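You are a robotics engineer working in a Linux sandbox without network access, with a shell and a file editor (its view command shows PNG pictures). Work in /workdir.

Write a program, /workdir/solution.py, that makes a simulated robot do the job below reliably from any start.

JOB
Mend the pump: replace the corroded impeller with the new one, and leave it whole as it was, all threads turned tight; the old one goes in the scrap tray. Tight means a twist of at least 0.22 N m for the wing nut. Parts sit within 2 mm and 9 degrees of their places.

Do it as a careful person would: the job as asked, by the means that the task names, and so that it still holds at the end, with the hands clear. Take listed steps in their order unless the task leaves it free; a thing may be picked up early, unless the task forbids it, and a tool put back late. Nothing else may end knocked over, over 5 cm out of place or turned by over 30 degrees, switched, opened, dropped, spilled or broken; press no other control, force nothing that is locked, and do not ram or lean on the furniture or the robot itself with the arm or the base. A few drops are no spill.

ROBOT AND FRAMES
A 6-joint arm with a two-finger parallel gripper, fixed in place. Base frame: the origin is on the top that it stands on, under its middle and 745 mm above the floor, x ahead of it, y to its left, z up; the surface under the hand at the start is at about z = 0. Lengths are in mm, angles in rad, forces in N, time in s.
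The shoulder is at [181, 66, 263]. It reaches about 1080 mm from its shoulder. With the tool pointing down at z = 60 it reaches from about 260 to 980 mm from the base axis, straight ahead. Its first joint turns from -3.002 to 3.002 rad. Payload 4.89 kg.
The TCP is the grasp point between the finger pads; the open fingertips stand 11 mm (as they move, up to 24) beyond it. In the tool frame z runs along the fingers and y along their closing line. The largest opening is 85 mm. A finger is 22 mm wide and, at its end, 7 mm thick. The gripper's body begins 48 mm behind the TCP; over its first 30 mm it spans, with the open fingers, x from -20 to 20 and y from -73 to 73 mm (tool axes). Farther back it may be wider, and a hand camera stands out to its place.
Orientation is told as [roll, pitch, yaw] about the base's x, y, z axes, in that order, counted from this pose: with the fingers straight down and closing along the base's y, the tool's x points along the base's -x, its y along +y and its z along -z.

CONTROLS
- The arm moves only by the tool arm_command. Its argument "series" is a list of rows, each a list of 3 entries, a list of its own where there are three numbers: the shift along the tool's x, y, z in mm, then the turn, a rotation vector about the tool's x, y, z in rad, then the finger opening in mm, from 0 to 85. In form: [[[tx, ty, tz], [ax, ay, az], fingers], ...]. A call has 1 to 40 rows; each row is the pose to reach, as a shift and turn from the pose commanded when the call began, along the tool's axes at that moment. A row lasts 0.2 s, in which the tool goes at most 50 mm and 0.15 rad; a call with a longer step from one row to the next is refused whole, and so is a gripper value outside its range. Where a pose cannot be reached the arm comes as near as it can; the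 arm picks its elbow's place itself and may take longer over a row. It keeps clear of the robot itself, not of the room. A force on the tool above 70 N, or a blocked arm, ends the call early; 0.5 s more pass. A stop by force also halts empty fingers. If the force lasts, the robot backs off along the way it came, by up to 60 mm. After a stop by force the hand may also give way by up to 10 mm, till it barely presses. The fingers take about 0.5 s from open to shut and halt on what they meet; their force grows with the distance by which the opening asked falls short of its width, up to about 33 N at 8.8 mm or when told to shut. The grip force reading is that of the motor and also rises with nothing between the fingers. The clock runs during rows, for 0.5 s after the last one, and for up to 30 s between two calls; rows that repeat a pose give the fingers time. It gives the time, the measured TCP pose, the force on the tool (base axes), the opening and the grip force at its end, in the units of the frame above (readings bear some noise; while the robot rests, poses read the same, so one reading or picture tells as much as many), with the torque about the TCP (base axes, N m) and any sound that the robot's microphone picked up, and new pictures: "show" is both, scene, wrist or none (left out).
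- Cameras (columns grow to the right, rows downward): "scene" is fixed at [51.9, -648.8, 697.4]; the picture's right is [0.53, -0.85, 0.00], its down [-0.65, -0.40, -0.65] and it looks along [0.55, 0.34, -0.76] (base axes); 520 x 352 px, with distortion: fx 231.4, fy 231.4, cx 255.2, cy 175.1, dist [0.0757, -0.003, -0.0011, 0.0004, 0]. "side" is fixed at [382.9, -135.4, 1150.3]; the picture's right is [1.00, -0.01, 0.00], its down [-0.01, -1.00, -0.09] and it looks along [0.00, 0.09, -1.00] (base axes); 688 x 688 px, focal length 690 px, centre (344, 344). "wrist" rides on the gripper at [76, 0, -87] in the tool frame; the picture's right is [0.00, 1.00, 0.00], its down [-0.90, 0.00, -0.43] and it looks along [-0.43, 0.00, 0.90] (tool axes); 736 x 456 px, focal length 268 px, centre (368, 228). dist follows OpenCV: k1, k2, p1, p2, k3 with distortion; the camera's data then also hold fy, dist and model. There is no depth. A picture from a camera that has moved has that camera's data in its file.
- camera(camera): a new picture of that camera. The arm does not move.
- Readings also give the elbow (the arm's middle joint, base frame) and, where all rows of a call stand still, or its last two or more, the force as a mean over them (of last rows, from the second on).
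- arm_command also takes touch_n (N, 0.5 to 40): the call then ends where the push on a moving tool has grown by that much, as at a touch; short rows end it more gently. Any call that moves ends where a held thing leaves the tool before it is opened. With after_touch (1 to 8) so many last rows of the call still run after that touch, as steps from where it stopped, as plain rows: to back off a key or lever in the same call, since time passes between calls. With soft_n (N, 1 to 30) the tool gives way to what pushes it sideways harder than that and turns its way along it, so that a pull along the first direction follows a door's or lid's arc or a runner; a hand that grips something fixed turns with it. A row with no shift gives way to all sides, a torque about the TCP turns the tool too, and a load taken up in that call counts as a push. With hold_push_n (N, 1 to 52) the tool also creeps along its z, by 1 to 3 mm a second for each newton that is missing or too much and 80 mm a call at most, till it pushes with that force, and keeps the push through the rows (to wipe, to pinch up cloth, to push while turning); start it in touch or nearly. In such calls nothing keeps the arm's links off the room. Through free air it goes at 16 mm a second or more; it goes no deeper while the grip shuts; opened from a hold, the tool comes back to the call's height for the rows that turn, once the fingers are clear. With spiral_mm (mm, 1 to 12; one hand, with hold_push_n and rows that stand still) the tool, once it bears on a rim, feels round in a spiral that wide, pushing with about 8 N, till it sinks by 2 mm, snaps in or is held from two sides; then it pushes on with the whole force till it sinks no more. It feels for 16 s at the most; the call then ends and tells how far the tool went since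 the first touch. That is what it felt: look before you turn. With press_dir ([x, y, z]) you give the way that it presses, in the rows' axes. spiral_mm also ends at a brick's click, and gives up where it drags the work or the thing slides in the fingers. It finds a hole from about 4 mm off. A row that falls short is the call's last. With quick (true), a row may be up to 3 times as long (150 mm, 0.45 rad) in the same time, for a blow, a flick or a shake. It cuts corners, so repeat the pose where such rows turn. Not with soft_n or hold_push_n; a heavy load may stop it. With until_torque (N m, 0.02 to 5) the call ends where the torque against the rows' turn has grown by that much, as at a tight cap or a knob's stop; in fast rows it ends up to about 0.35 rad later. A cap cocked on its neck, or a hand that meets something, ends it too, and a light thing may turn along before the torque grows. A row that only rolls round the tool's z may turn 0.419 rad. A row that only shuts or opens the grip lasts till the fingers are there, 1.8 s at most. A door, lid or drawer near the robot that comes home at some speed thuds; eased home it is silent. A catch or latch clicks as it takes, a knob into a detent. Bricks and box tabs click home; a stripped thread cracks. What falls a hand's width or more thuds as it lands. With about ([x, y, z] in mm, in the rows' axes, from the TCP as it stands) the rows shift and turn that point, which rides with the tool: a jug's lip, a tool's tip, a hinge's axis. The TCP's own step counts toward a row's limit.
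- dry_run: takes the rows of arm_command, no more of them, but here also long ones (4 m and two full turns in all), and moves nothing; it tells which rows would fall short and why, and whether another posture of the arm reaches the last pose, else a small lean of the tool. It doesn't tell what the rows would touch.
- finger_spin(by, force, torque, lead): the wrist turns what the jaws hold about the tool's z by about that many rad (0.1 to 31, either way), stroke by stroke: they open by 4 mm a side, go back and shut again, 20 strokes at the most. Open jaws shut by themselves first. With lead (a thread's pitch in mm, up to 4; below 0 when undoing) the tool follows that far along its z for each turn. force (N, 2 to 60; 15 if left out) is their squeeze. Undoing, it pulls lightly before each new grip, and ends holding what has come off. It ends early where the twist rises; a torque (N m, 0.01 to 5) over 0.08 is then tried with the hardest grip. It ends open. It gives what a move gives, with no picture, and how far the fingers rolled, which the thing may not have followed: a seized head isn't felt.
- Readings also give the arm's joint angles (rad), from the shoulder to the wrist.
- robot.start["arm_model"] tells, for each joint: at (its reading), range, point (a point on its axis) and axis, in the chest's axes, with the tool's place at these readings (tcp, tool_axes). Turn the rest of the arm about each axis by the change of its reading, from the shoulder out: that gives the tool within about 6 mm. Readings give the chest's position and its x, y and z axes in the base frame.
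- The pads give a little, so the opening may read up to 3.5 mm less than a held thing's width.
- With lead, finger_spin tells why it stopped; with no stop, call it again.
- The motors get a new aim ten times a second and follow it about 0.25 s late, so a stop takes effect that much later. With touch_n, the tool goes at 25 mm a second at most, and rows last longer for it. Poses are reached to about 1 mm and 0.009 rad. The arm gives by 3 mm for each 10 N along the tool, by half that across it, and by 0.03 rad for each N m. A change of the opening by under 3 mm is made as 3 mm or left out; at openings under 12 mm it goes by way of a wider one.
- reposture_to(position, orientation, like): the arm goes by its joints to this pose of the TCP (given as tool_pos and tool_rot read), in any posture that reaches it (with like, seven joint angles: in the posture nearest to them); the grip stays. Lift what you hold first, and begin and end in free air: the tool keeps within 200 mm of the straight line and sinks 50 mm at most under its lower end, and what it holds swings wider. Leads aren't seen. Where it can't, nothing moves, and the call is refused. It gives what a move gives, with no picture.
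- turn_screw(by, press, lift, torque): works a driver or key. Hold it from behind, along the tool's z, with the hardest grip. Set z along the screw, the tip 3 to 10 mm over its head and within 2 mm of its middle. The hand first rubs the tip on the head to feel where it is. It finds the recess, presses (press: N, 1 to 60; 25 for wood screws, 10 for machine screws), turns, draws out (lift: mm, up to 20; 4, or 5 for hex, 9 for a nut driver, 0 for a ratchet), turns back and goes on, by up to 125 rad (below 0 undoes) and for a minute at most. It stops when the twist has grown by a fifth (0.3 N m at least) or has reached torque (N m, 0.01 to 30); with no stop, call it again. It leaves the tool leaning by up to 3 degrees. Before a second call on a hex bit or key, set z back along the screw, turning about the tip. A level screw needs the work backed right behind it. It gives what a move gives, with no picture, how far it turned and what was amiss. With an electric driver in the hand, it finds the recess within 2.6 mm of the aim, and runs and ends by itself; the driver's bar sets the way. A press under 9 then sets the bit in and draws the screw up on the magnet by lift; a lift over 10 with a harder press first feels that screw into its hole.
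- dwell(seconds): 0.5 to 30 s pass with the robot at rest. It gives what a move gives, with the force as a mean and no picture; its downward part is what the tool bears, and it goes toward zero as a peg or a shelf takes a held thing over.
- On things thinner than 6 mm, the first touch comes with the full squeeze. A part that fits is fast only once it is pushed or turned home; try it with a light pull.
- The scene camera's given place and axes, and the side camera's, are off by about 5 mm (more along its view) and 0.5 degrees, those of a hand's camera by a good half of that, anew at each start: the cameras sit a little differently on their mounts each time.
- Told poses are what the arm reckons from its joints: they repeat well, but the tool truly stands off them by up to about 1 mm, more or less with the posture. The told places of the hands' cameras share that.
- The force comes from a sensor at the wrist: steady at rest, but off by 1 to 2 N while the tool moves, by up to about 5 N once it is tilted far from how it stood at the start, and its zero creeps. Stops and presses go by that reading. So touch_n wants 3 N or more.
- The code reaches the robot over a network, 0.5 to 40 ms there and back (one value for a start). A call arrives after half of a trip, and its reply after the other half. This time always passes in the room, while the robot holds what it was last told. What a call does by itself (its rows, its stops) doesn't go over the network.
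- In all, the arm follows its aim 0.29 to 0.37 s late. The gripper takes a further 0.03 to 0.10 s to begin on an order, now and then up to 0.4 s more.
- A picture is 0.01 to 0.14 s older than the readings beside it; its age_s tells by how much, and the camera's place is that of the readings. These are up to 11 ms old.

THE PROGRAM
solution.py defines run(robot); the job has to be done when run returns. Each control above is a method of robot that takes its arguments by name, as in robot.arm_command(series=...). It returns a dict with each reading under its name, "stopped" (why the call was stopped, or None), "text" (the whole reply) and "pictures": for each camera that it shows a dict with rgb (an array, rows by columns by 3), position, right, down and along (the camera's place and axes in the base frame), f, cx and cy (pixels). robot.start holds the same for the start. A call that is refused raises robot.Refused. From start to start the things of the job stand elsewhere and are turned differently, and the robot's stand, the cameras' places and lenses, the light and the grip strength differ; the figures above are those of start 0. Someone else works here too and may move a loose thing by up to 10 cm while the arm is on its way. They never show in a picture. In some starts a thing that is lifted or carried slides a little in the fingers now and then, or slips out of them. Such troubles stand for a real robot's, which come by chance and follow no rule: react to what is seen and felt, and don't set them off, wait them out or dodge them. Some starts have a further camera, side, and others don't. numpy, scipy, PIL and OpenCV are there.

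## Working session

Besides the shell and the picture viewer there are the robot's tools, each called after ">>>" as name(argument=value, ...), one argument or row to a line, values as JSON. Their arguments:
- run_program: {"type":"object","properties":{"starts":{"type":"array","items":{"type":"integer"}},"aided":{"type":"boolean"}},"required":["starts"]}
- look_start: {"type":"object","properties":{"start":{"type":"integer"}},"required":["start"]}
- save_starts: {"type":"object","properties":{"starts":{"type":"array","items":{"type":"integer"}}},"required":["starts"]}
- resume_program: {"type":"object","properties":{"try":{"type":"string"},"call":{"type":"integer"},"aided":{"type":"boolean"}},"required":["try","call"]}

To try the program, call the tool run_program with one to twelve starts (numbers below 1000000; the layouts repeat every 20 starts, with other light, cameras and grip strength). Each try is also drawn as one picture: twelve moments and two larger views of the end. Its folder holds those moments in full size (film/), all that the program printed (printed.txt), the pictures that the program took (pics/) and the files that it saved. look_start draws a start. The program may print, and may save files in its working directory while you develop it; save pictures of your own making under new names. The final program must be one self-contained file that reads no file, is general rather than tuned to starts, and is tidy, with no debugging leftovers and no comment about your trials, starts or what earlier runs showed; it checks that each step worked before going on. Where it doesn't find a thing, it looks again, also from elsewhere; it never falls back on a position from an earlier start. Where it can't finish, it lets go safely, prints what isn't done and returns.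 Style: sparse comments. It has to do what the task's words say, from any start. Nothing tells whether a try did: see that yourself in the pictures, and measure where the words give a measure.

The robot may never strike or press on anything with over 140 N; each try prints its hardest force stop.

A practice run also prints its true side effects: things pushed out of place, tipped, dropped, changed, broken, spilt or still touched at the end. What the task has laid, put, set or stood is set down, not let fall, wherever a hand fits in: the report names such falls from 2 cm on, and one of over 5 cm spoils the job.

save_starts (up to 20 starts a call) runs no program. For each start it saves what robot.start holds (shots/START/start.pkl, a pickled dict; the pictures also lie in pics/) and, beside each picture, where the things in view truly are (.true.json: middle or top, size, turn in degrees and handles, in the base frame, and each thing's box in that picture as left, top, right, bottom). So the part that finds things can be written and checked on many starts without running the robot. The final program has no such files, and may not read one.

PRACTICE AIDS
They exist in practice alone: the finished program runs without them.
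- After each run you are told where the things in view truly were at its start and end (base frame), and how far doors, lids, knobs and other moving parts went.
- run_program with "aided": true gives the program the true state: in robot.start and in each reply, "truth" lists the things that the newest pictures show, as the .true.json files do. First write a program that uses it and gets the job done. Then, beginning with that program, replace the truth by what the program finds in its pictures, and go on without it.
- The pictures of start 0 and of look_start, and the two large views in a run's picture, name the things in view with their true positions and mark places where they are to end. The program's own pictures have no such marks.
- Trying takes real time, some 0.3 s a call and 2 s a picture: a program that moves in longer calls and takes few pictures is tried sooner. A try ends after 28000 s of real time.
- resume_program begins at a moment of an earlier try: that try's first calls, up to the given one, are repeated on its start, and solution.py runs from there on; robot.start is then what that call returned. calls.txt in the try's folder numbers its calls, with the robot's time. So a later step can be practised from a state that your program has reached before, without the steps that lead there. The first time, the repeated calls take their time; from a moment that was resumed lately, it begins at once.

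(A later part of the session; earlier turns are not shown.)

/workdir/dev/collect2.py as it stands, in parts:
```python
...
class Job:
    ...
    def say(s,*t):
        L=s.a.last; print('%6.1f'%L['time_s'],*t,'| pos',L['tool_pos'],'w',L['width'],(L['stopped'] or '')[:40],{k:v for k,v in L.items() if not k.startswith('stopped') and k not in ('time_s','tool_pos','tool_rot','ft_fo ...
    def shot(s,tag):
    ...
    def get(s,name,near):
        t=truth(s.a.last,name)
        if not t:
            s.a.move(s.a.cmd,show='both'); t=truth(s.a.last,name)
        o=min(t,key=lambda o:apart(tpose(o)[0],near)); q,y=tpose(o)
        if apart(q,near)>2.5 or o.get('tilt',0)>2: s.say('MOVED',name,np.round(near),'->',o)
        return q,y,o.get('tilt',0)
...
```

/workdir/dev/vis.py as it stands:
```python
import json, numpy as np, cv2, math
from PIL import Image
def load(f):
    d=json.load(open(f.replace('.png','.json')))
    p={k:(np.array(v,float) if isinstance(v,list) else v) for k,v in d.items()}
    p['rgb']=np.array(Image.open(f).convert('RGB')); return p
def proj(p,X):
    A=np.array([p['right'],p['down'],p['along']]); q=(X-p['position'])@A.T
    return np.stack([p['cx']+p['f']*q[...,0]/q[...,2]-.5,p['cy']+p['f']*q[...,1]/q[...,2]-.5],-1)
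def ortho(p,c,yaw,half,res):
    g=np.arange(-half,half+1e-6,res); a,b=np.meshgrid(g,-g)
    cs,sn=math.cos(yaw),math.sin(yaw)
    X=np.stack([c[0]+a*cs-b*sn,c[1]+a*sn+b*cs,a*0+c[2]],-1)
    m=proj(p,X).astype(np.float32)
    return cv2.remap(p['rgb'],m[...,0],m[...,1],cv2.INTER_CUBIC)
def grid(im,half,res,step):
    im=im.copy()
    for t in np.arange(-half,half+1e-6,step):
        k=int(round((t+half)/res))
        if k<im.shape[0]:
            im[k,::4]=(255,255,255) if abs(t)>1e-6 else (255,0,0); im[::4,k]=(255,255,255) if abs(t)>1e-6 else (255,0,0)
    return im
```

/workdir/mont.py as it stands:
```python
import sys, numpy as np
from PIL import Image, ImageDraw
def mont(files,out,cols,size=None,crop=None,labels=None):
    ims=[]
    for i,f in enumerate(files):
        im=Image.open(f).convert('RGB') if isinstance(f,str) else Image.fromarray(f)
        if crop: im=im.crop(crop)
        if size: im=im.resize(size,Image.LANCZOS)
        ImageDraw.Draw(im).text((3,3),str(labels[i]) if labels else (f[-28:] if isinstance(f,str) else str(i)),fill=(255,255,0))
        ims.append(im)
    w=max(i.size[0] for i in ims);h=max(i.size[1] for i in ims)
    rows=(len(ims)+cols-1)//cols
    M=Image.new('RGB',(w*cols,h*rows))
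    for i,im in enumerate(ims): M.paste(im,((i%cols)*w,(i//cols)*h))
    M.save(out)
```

View /workdir/v/a.png

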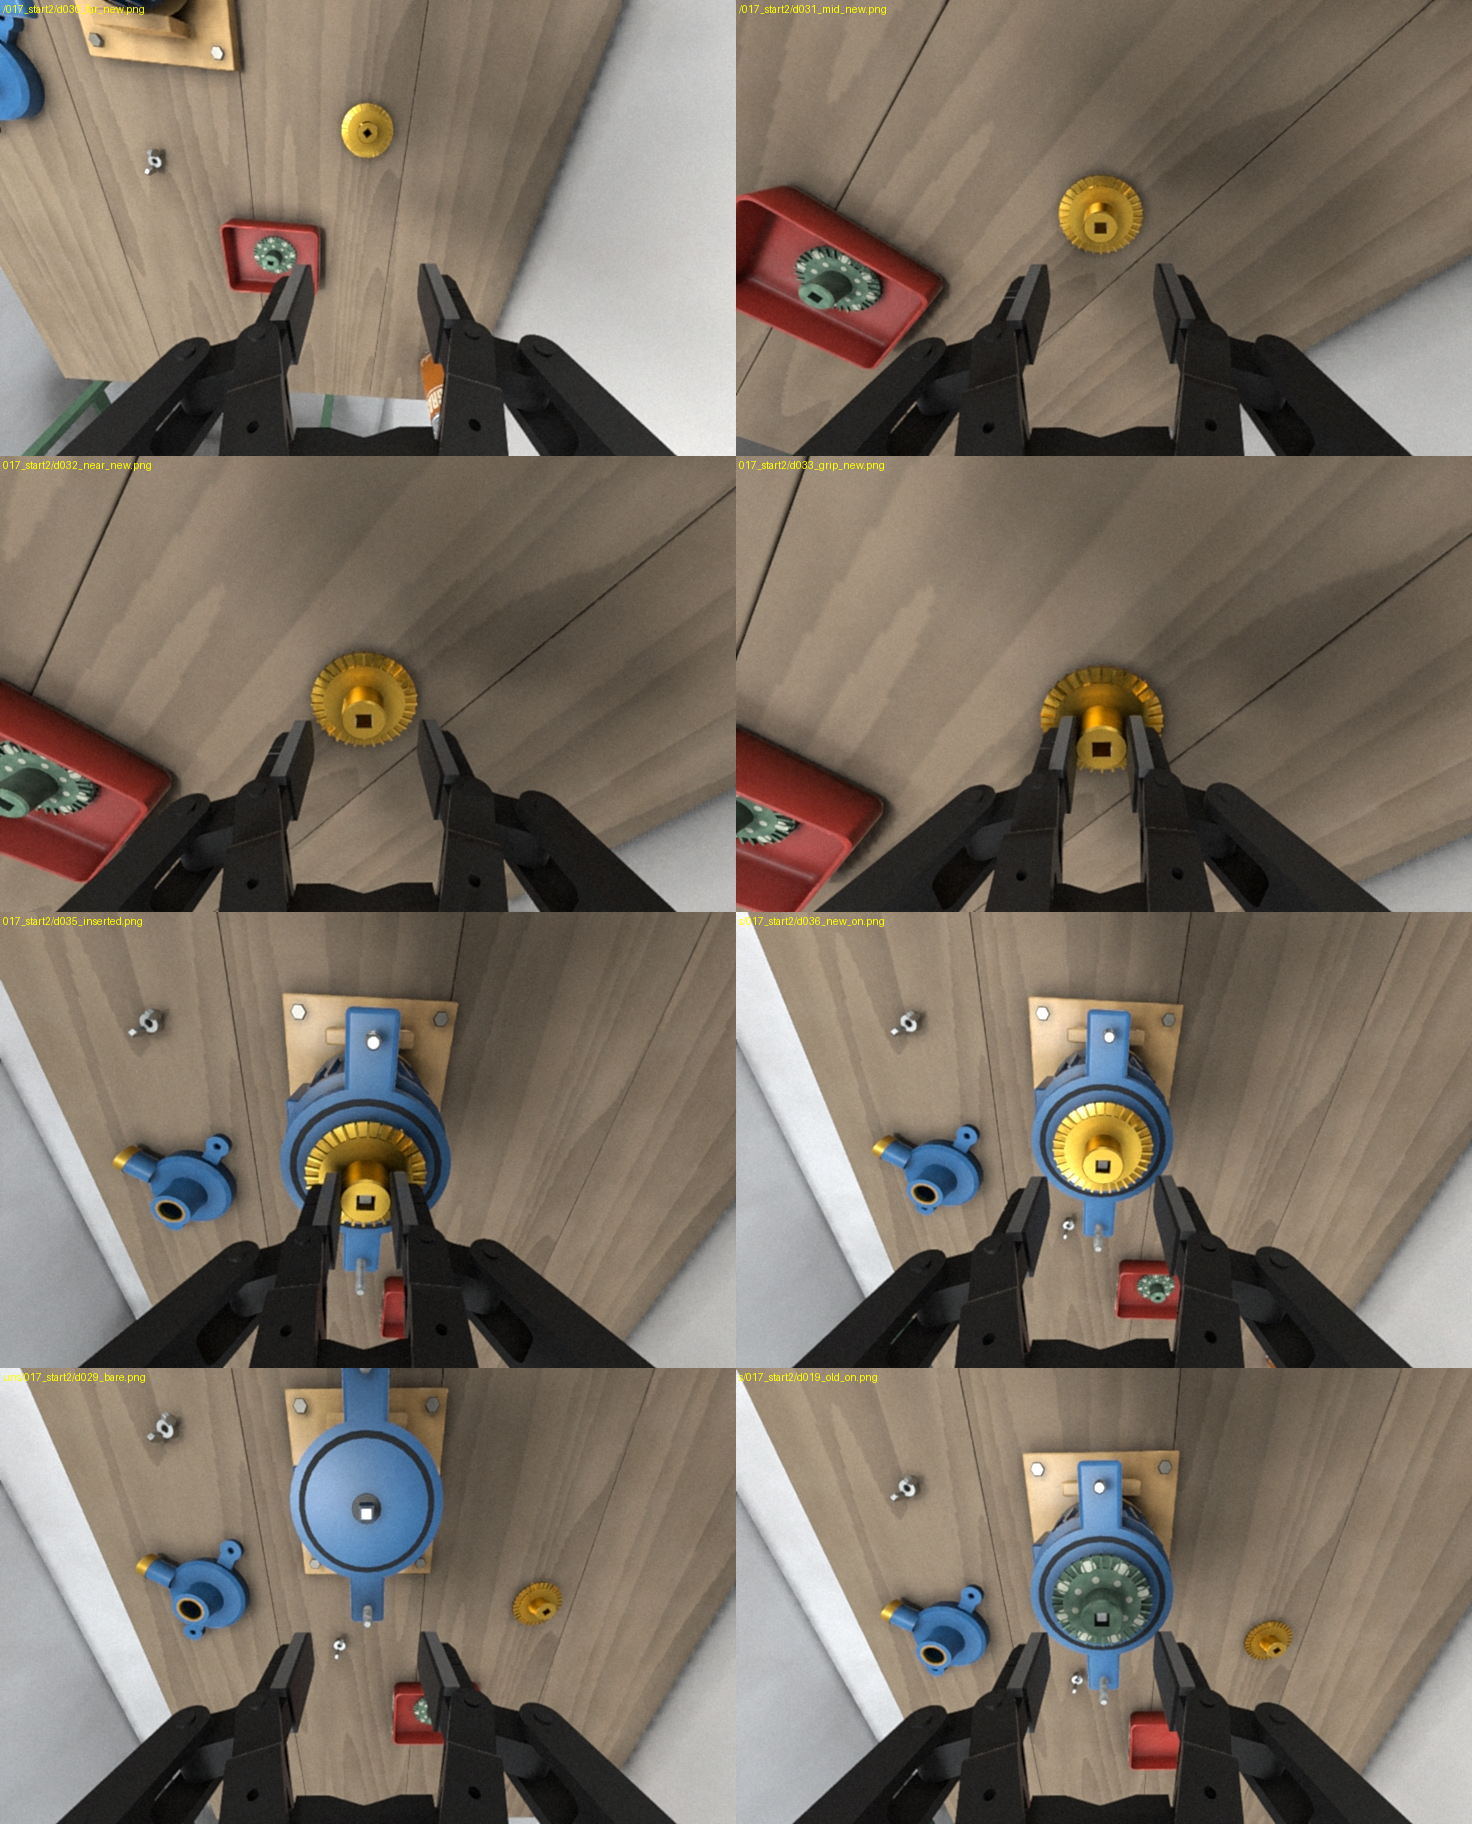

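View /workdir/v/b.png

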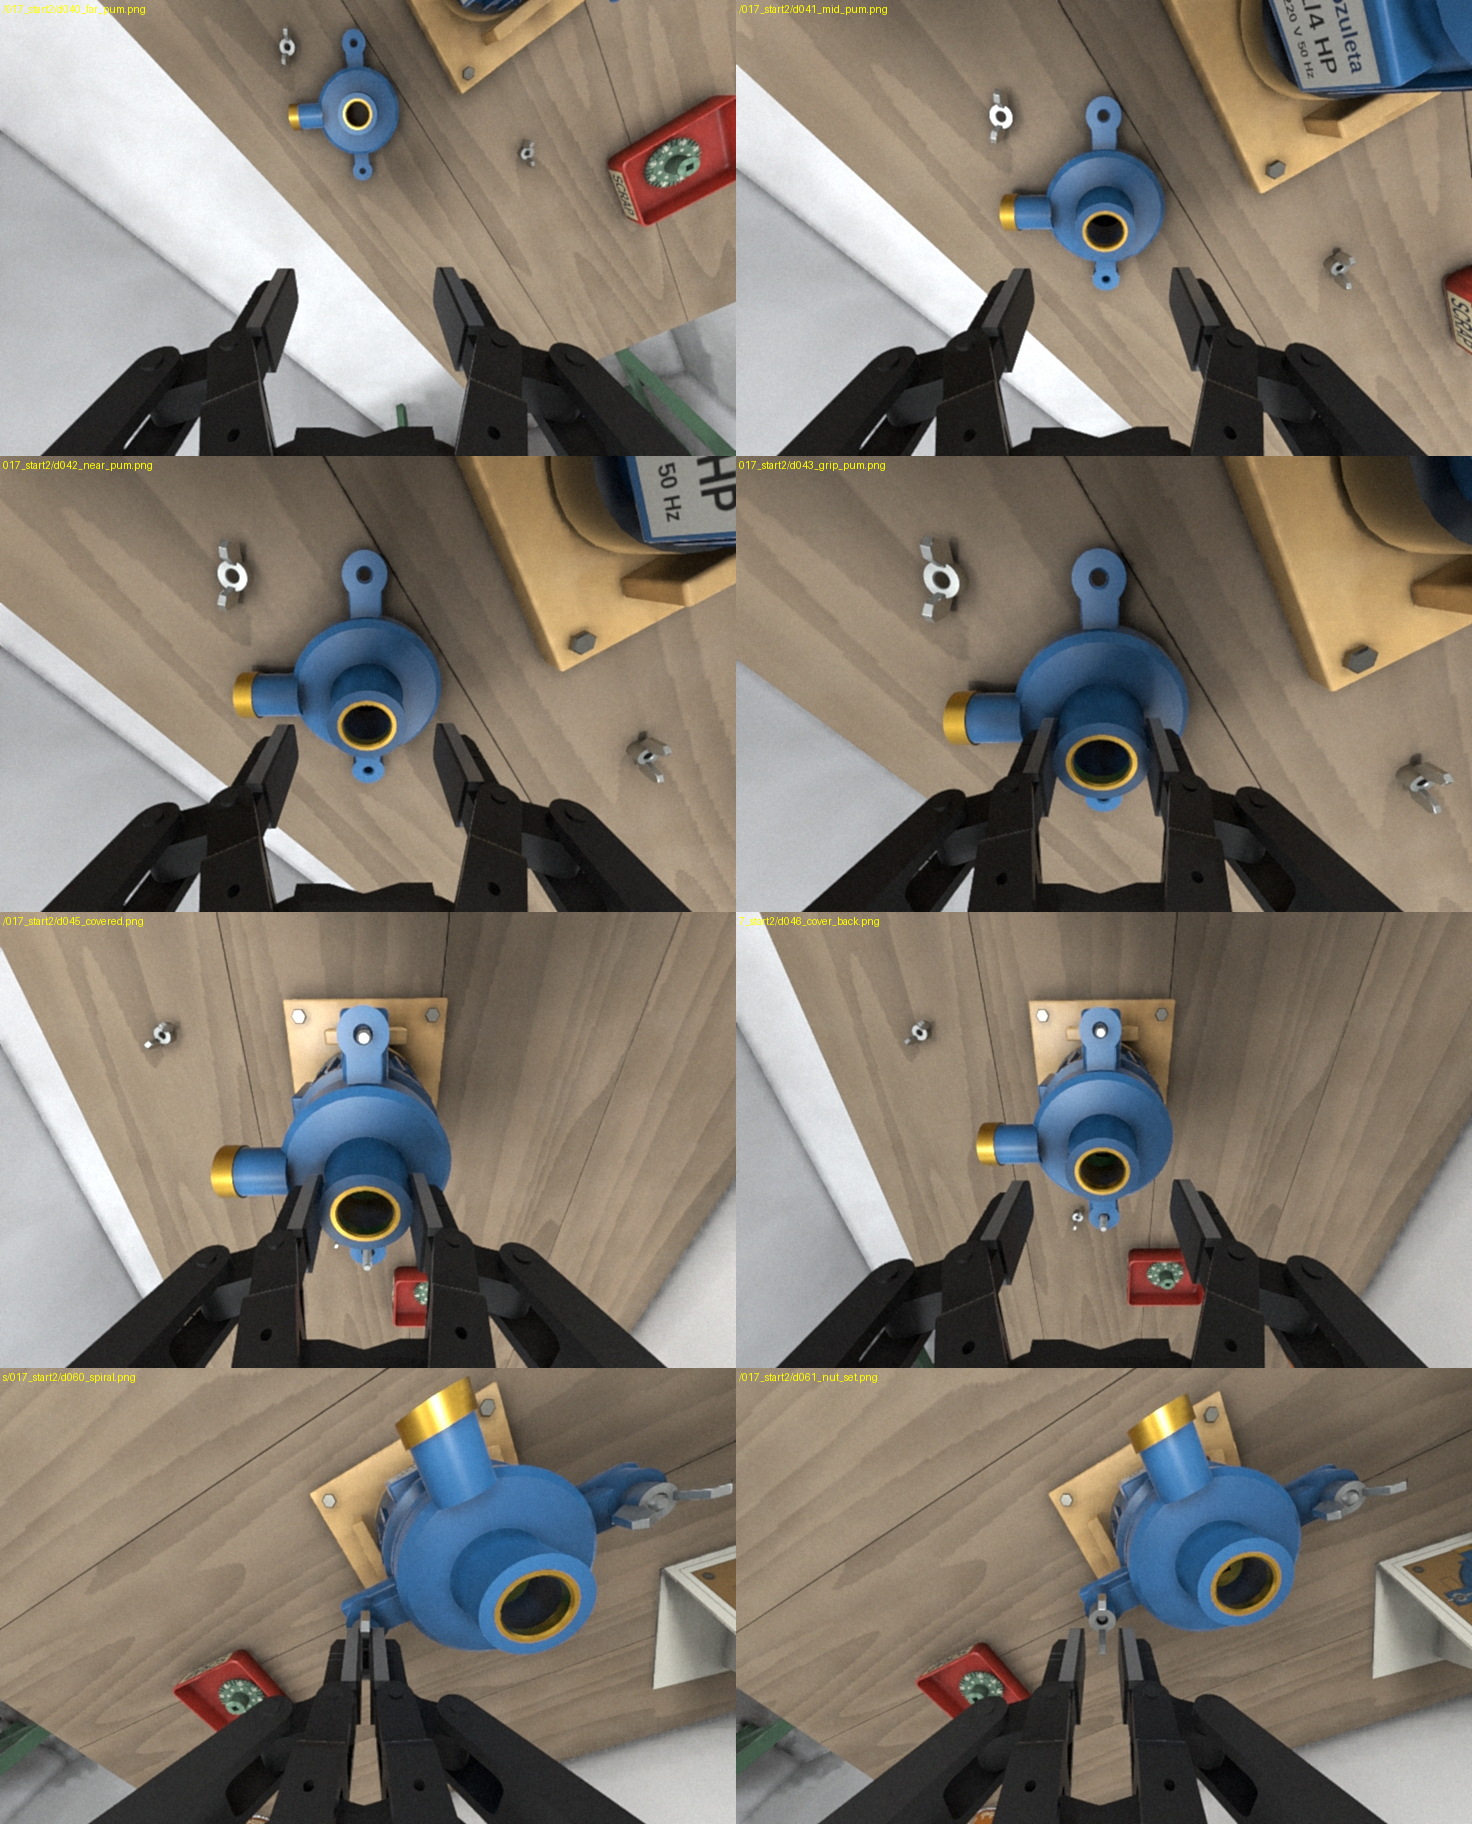

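```bash
cd /workdir && cat > dev/t2.py <<'EOF'
import sys; sys.path.insert(0,'dev'); sys.path.insert(0,'.')
from vis import *
import glob
def samp(p,X):
    m=proj(p,np.array(X,float)); ok=(m[:,0]>2)&(m[:,0]<733)&(m[:,1]>2)&(m[:,1]<250)
    m=np.round(m[ok]).astype(int); return p['rgb'][m[:,1],m[:,0]].astype(float)
def circ(c,r,z,n=24): return [[c[0]+r*math.cos(t),c[1]+r*math.sin(t),z] for t in np.arange(n)*2*math.pi/n]
def ch(v): 
    v=v+8; return np.log(v[...,0]/v[...,1]),np.log(v[...,2]/v[...,1])
for R in sorted(glob.glob('runs/01[567]_*')):
    S={k:[] for k in 'wood brass blue red green board nut'.split()}
    for f in sorted(glob.glob(R+'/d*.png')):
        tag=f.split('/')[-1][5:-4]
        if tag not in('over','far_new','mid_new','far_pum','old_on','tray','far_win','mid_win'): continue
        p=load(f)
        for o in json.loads(p['truth']):
            c=o.get('centre',o.get('top'))
            if o['name']=='new impeller' and c[2]<30: S['brass']+=list(samp(p,circ(c,22,6)))
            if o['name']=='corroded impeller' and tag=='old_on': S['green']+=list(samp(p,circ(c,22,158)))
            if o['name']=='scrap tray inside' and tag in('over','tray'): S['red']+=list(samp(p,circ(c,20,4))); S['wood']+=list(samp(p,circ(c,110,0)))
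            if o['name']=='wing nut' and tag=='mid_win' and c[2]<20: S['nut']+=list(samp(p,circ(c,5,11,8)))
            if o['name']=='pump cover':
                y=math.radians(o['yaw']); cc=np.array(c[:2])+15*np.array([-math.sin(y),math.cos(y)])
                S['blue']+=list(samp(p,circ(cc,33,c[2]+2)))
                if tag=='over':
                    for a in(-1,1):
                        for b in (-1,1): S['board']+=list(samp(p,[[*(cc+a*80*np.array([math.cos(y),math.sin(y)])+b*42*np.array([-math.sin(y),math.cos(y)])),15]]))
    out=R[5:]
    w=np.median(S['wood'],0); wa,wb=ch(w)
    out+=' wood %s %.2f %.2f'%(w.astype(int),wa,wb)
    for k in list(S)[1:]:
        if S[k]:
            v=np.array(S[k]); a,b=ch(v); out+=' |%s %d %.2f %.2f'%(k,np.median(v[:,1]),np.median(a)-wa,np.median(b)-wb)
    print(out)
EOF
python3 dev/t2.py 2>&1 | grep -v Warn
```

```text
  return _methods._mean(a, axis=axis, dtype=dtype,
  ret = ret.dtype.type(ret / rcount)
015_start1 wood [119 102  87] 0.14 -0.15 |brass 174 0.05 -0.70 |blue 101 -0.48 0.44 |red 67 0.63 0.09 |green 81 -0.33 0.02 |board 119 0.07 -0.21 |nut 96 -0.14 0.15
Traceback (most recent call last):
  File "/workdir/dev/t2.py", line 29, in <module>
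    w=np.median(S['wood'],0); wa,wb=ch(w)
                                    ~~^^^
  File "/workdir/dev/t2.py", line 9, in ch
    v=v+8; return np.log(v[...,0]/v[...,1]),np.log(v[...,2]/v[...,1])
                         ~^^^^^^^
IndexError: invalid index to scalar variable.
```

```bash
cd /workdir && python3 -c "
from mont import mont
import glob
fs=[]
for r in ('017_start2','017_start13','016_start8','017_start11'):
    fs+=sorted(glob.glob('runs/'+r+'/d*_over.png'))
mont(fs,'v/a.png',3,size=(552,342))
"
```

```text
(no output)
```

View /workdir/v/a.png

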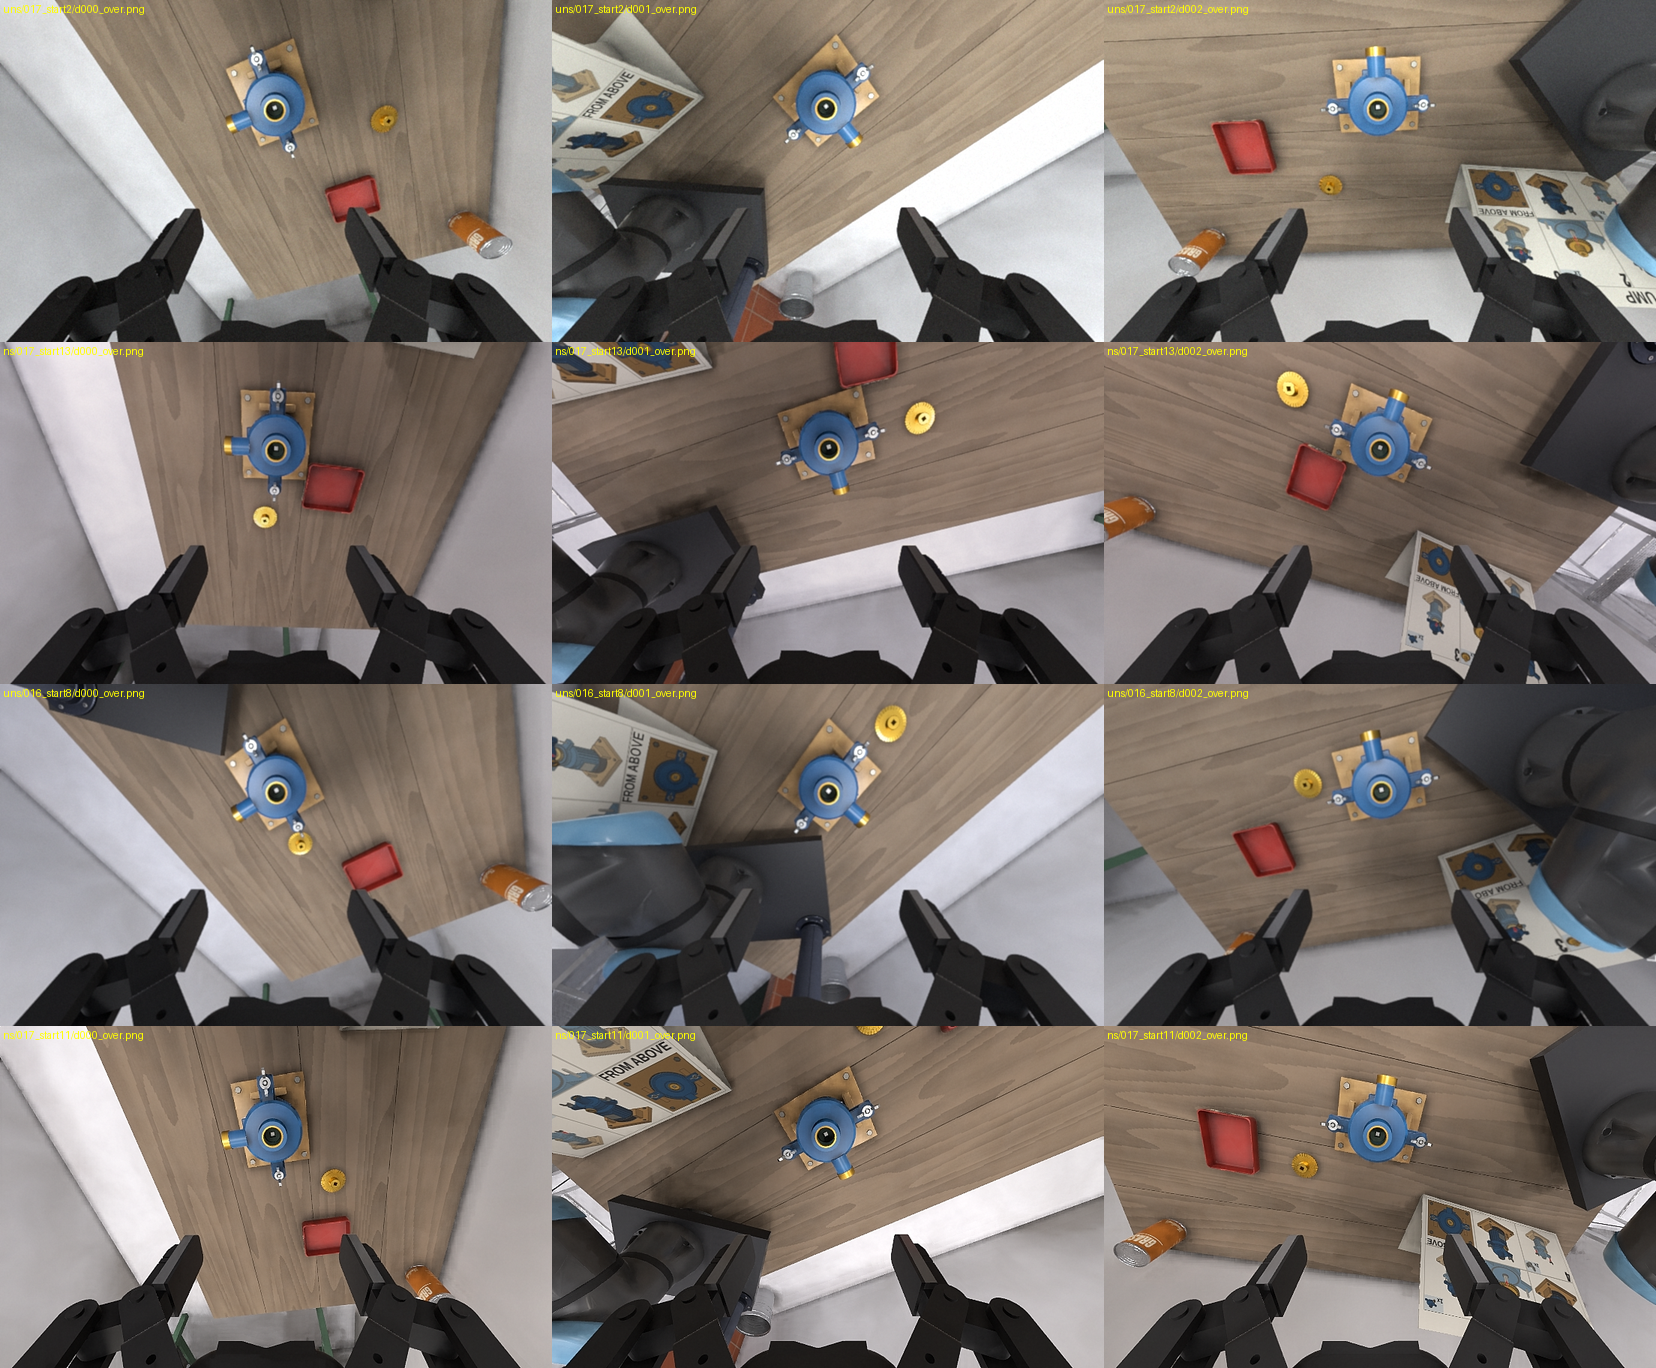

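```bash
cd /workdir && mv runs/015_start16 runs/x015_start16 && python3 dev/t2.py 2>&1 | grep -v Warn
```

```text
015_start1 wood [119 102  87] 0.14 -0.15 |brass 174 0.05 -0.70 |blue 101 -0.48 0.44 |red 67 0.63 0.09 |green 81 -0.33 0.02 |board 119 0.07 -0.21 |nut 96 -0.14 0.15
016_start10 wood [119 102  87] 0.14 -0.15 |brass 192 0.04 -0.63 |blue 99 -0.47 0.46 |red 58 0.78 0.08 |board 128 0.08 -0.21
016_start15 wood [128 102  81] 0.22 -0.21 |brass 211 -0.06 -0.49 |blue 102 -0.47 0.46 |red 75 0.57 0.12 |green 89 -0.34 0.03 |board 118 0.07 -0.20 |nut 116 -0.14 0.16
016_start16 wood [117 100  84] 0.15 -0.16 |brass 152 0.07 -0.72 |blue 82 -0.55 0.48 |red 62 0.65 0.10 |green 88 -0.33 0.02 |board 114 0.06 -0.21
016_start3 wood [134 115 100] 0.14 -0.13 |brass 191 0.06 -0.73 |blue 114 -0.50 0.44 |red 77 0.63 0.08 |green 98 -0.33 -0.01 |board 142 0.07 -0.22 |nut 237 -0.14 0.13
016_start5 wood [121 107  89] 0.11 -0.17 |brass 95 0.16 -0.84 |blue 99 -0.47 0.45 |red 80 0.58 0.09 |board 134 0.07 -0.21
016_start8 wood [124 108  94] 0.13 -0.13 |brass 159 0.07 -0.73 |blue 111 -0.49 0.45 |red 66 0.69 0.09 |green 85 -0.34 0.02 |board 150 0.06 -0.18 |nut 174 -0.14 0.15
017_start10 wood [119 102  87] 0.14 -0.15 |brass 178 0.06 -0.66 |blue 102 -0.46 0.45 |red 58 0.78 0.08 |board 129 0.08 -0.22
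017_start11 wood [132 112  95] 0.15 -0.15 |brass 129 0.11 -0.78 |blue 107 -0.50 0.46 |red 75 0.65 0.09 |green 83 -0.31 0.01 |board 122 0.08 -0.22 |nut 65 -0.08 0.08
017_start13 wood [108  92  82] 0.15 -0.10 |brass 218 -0.01 -0.60 |blue 96 -0.51 0.44 |red 64 0.67 0.07 |board 119 0.09 -0.24
017_start14 wood [128 108  85] 0.16 -0.22 |brass 184 0.06 -0.69 |blue 109 -0.48 0.45 |red 68 0.64 0.10 |green 94 -0.33 0.03 |board 137 0.07 -0.20 |nut 107 -0.13 0.14
017_start17 wood [138 118  99] 0.15 -0.16 |brass 107 0.14 -0.82 |blue 110 -0.48 0.46 |red 73 0.67 0.09 |green 79 -0.33 0.02 |board 144 0.07 -0.20 |nut 66 -0.12 0.15
017_start18 wood [148 122  98] 0.18 -0.20 |brass 166 0.07 -0.71 |blue 117 -0.47 0.45 |red 73 0.71 0.08 |board 146 0.06 -0.19 |nut 196 -0.15 0.16
017_start2 wood [146 129 110] 0.12 -0.15 |brass 129 0.13 -0.81 |blue 127 -0.46 0.44 |red 84 0.63 0.08 |green 107 -0.32 0.02 |board 158 0.06 -0.20 |nut 165 -0.14 0.14
017_start4 wood [106  95  85] 0.10 -0.10 |brass 97 0.11 -0.78 |blue 91 -0.48 0.44 |red 54 0.70 0.08 |green 70 -0.33 0.01 |board 120 0.07 -0.19 |nut 97 -0.11 0.13
017_start5 wood [121 107  89] 0.11 -0.17 |brass 91 0.16 -0.86 |blue 100 -0.46 0.44 |red 80 0.58 0.09 |board 131 0.08 -0.21
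017_start6 wood [132 114  97] 0.14 -0.15 |brass 148 0.09 -0.78 |blue 103 -0.49 0.45 |red 74 0.70 0.08 |green 95 -0.34 0.02 |board 134 0.08 -0.22 |nut 192 -0.14 0.14
017_start7 wood [148 125 105] 0.16 -0.16 |brass 204 0.04 -0.68 |blue 119 -0.48 0.44 |red 81 0.65 0.09 |green 100 -0.31 0.02 |board 152 0.07 -0.20 |nut 102 -0.06 0.07
017_start9 wood [118  98  81] 0.17 -0.18 |brass 169 0.05 -0.74 |blue 92 -0.48 0.44 |red 67 0.64 0.09 |board 117 0.08 -0.22
```

```bash
cd /workdir && cat > dev/t3.py <<'EOF'
import sys; sys.path.insert(0,'dev'); sys.path.insert(0,'.')
from vis import *
from mont import mont
import glob
def chroma(rgb):
    v=np.log(cv2.GaussianBlur(rgb.astype(np.float32),(0,0),0.6)+8); return v[...,0]-v[...,1],v[...,2]-v[...,1]
ims=[];ims2=[]
for R in sorted(glob.glob('runs/01[567]_*')):
    for tag in('mid_win','near_win'):
      for f in sorted(glob.glob(R+'/d*_'+tag+'.png'))[:1]:
        p=load(f); tp=p['tool_pos']
        o=min([o for o in json.loads(p['truth']) if o['name']=='wing nut'],key=lambda o:np.linalg.norm(np.array(o['centre'])-tp))
        if 'start18' in R: continue
        a,b=chroma(p['rgb']); m=(a-b>0.17)&(a-b<0.5); n=((b-a)-np.median((b-a)[m]))/0.29
        ims.append(ortho(p,o['centre'],math.radians(o['yaw']),25,0.3))
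        q=dict(p); q['rgb']=np.repeat(np.clip(n*180+50,0,255).astype(np.uint8)[...,None],3,2)
        ims2.append(ortho(q,o['centre'],math.radians(o['yaw']),25,0.3))
out=[]
for i in range(0,len(ims),8): 
    k=ims[i:i+8]; pad=[ims[0]*0]*(8-len(k)); out+=k+pad+ims2[i:i+8]+pad
mont(out,'v/a.png',8)
EOF
python3 dev/t3.py
```

```text
(no output)
```

View /workdir/v/a.png

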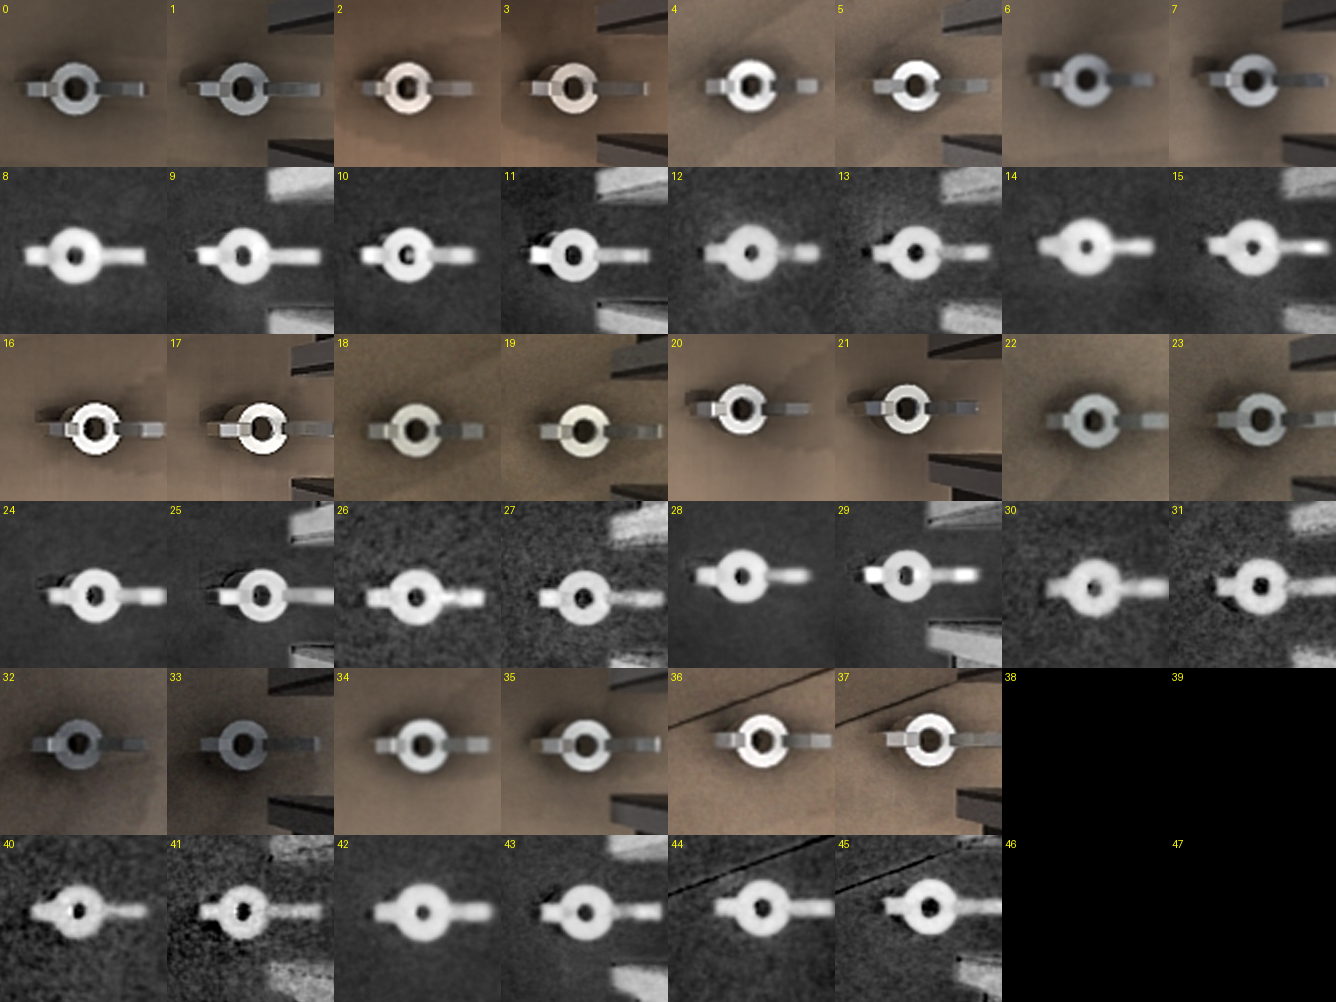

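```bash
cd /workdir && cat runs/017_start2/d003_cal.json | cut -c1-600; echo; cat > dev/t4.py <<'EOF'
import sys; sys.path.insert(0,'dev'); sys.path.insert(0,'.')
from vis import *
from mont import mont
import glob
R='runs/017_start2/'
c=[362,-345]
ims=[]
for f in ('d001_over','d041_mid_pum','d042_near_pum','d030_far_new','d037_far_pum','d023_far_cor'):
    p=load(R+f+'.png'); ims.append(grid(ortho(p,[*c,14],math.radians(-45),120,0.45),120,0.45,20))
mont(ims,'v/a.png',3)
EOF
python3 dev/t4.py; python3 -c "
from PIL import Image
from mont import mont
mont(['shots/3/pics/000_scene.png'],'v/b1.png',1,crop=(140,240,250,350),size=(660,660))
mont(['shots/15/pics/000_scene.png'],'v/b2.png',1,crop=(150,200,260,310),size=(660,660))
mont(['v/b1.png','v/b2.png'],'v/b.png',2)"
```

```text
{"position": [361.2, -345.3, 336.2], "right": [-0.7074, 0.7068, -0.0009], "down": [0.6373, 0.6385, 0.4315], "along": [0.3056, 0.3046, -0.9021], "f": 267.6, "cx": 368.0, "cy": 228.0, "age_s": 0.02, "tool_pos": [415.7, -291.1, 250.0], "tool_rot": [0.0, -0.002, 0.785], "width": 85.1, "truth": "[{\"name\": \"new impeller\", \"centre\": [618.0, -286.0, 13.0], \"size\": [62.0, 62.0, 25.0], \"yaw\": 178.0, \"tilt\": 0, \"foot_top_z\": [0.0, 25.0]}, {\"name\": \"pump cover\", \"centre\": [351.0, -356.0, 176.0], \"size\": [160.0, 122.0, 52.0], \"yaw\": -45.0, \"tilt\": 0, \"foot_top_z\": [150.0, 202.0]
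```

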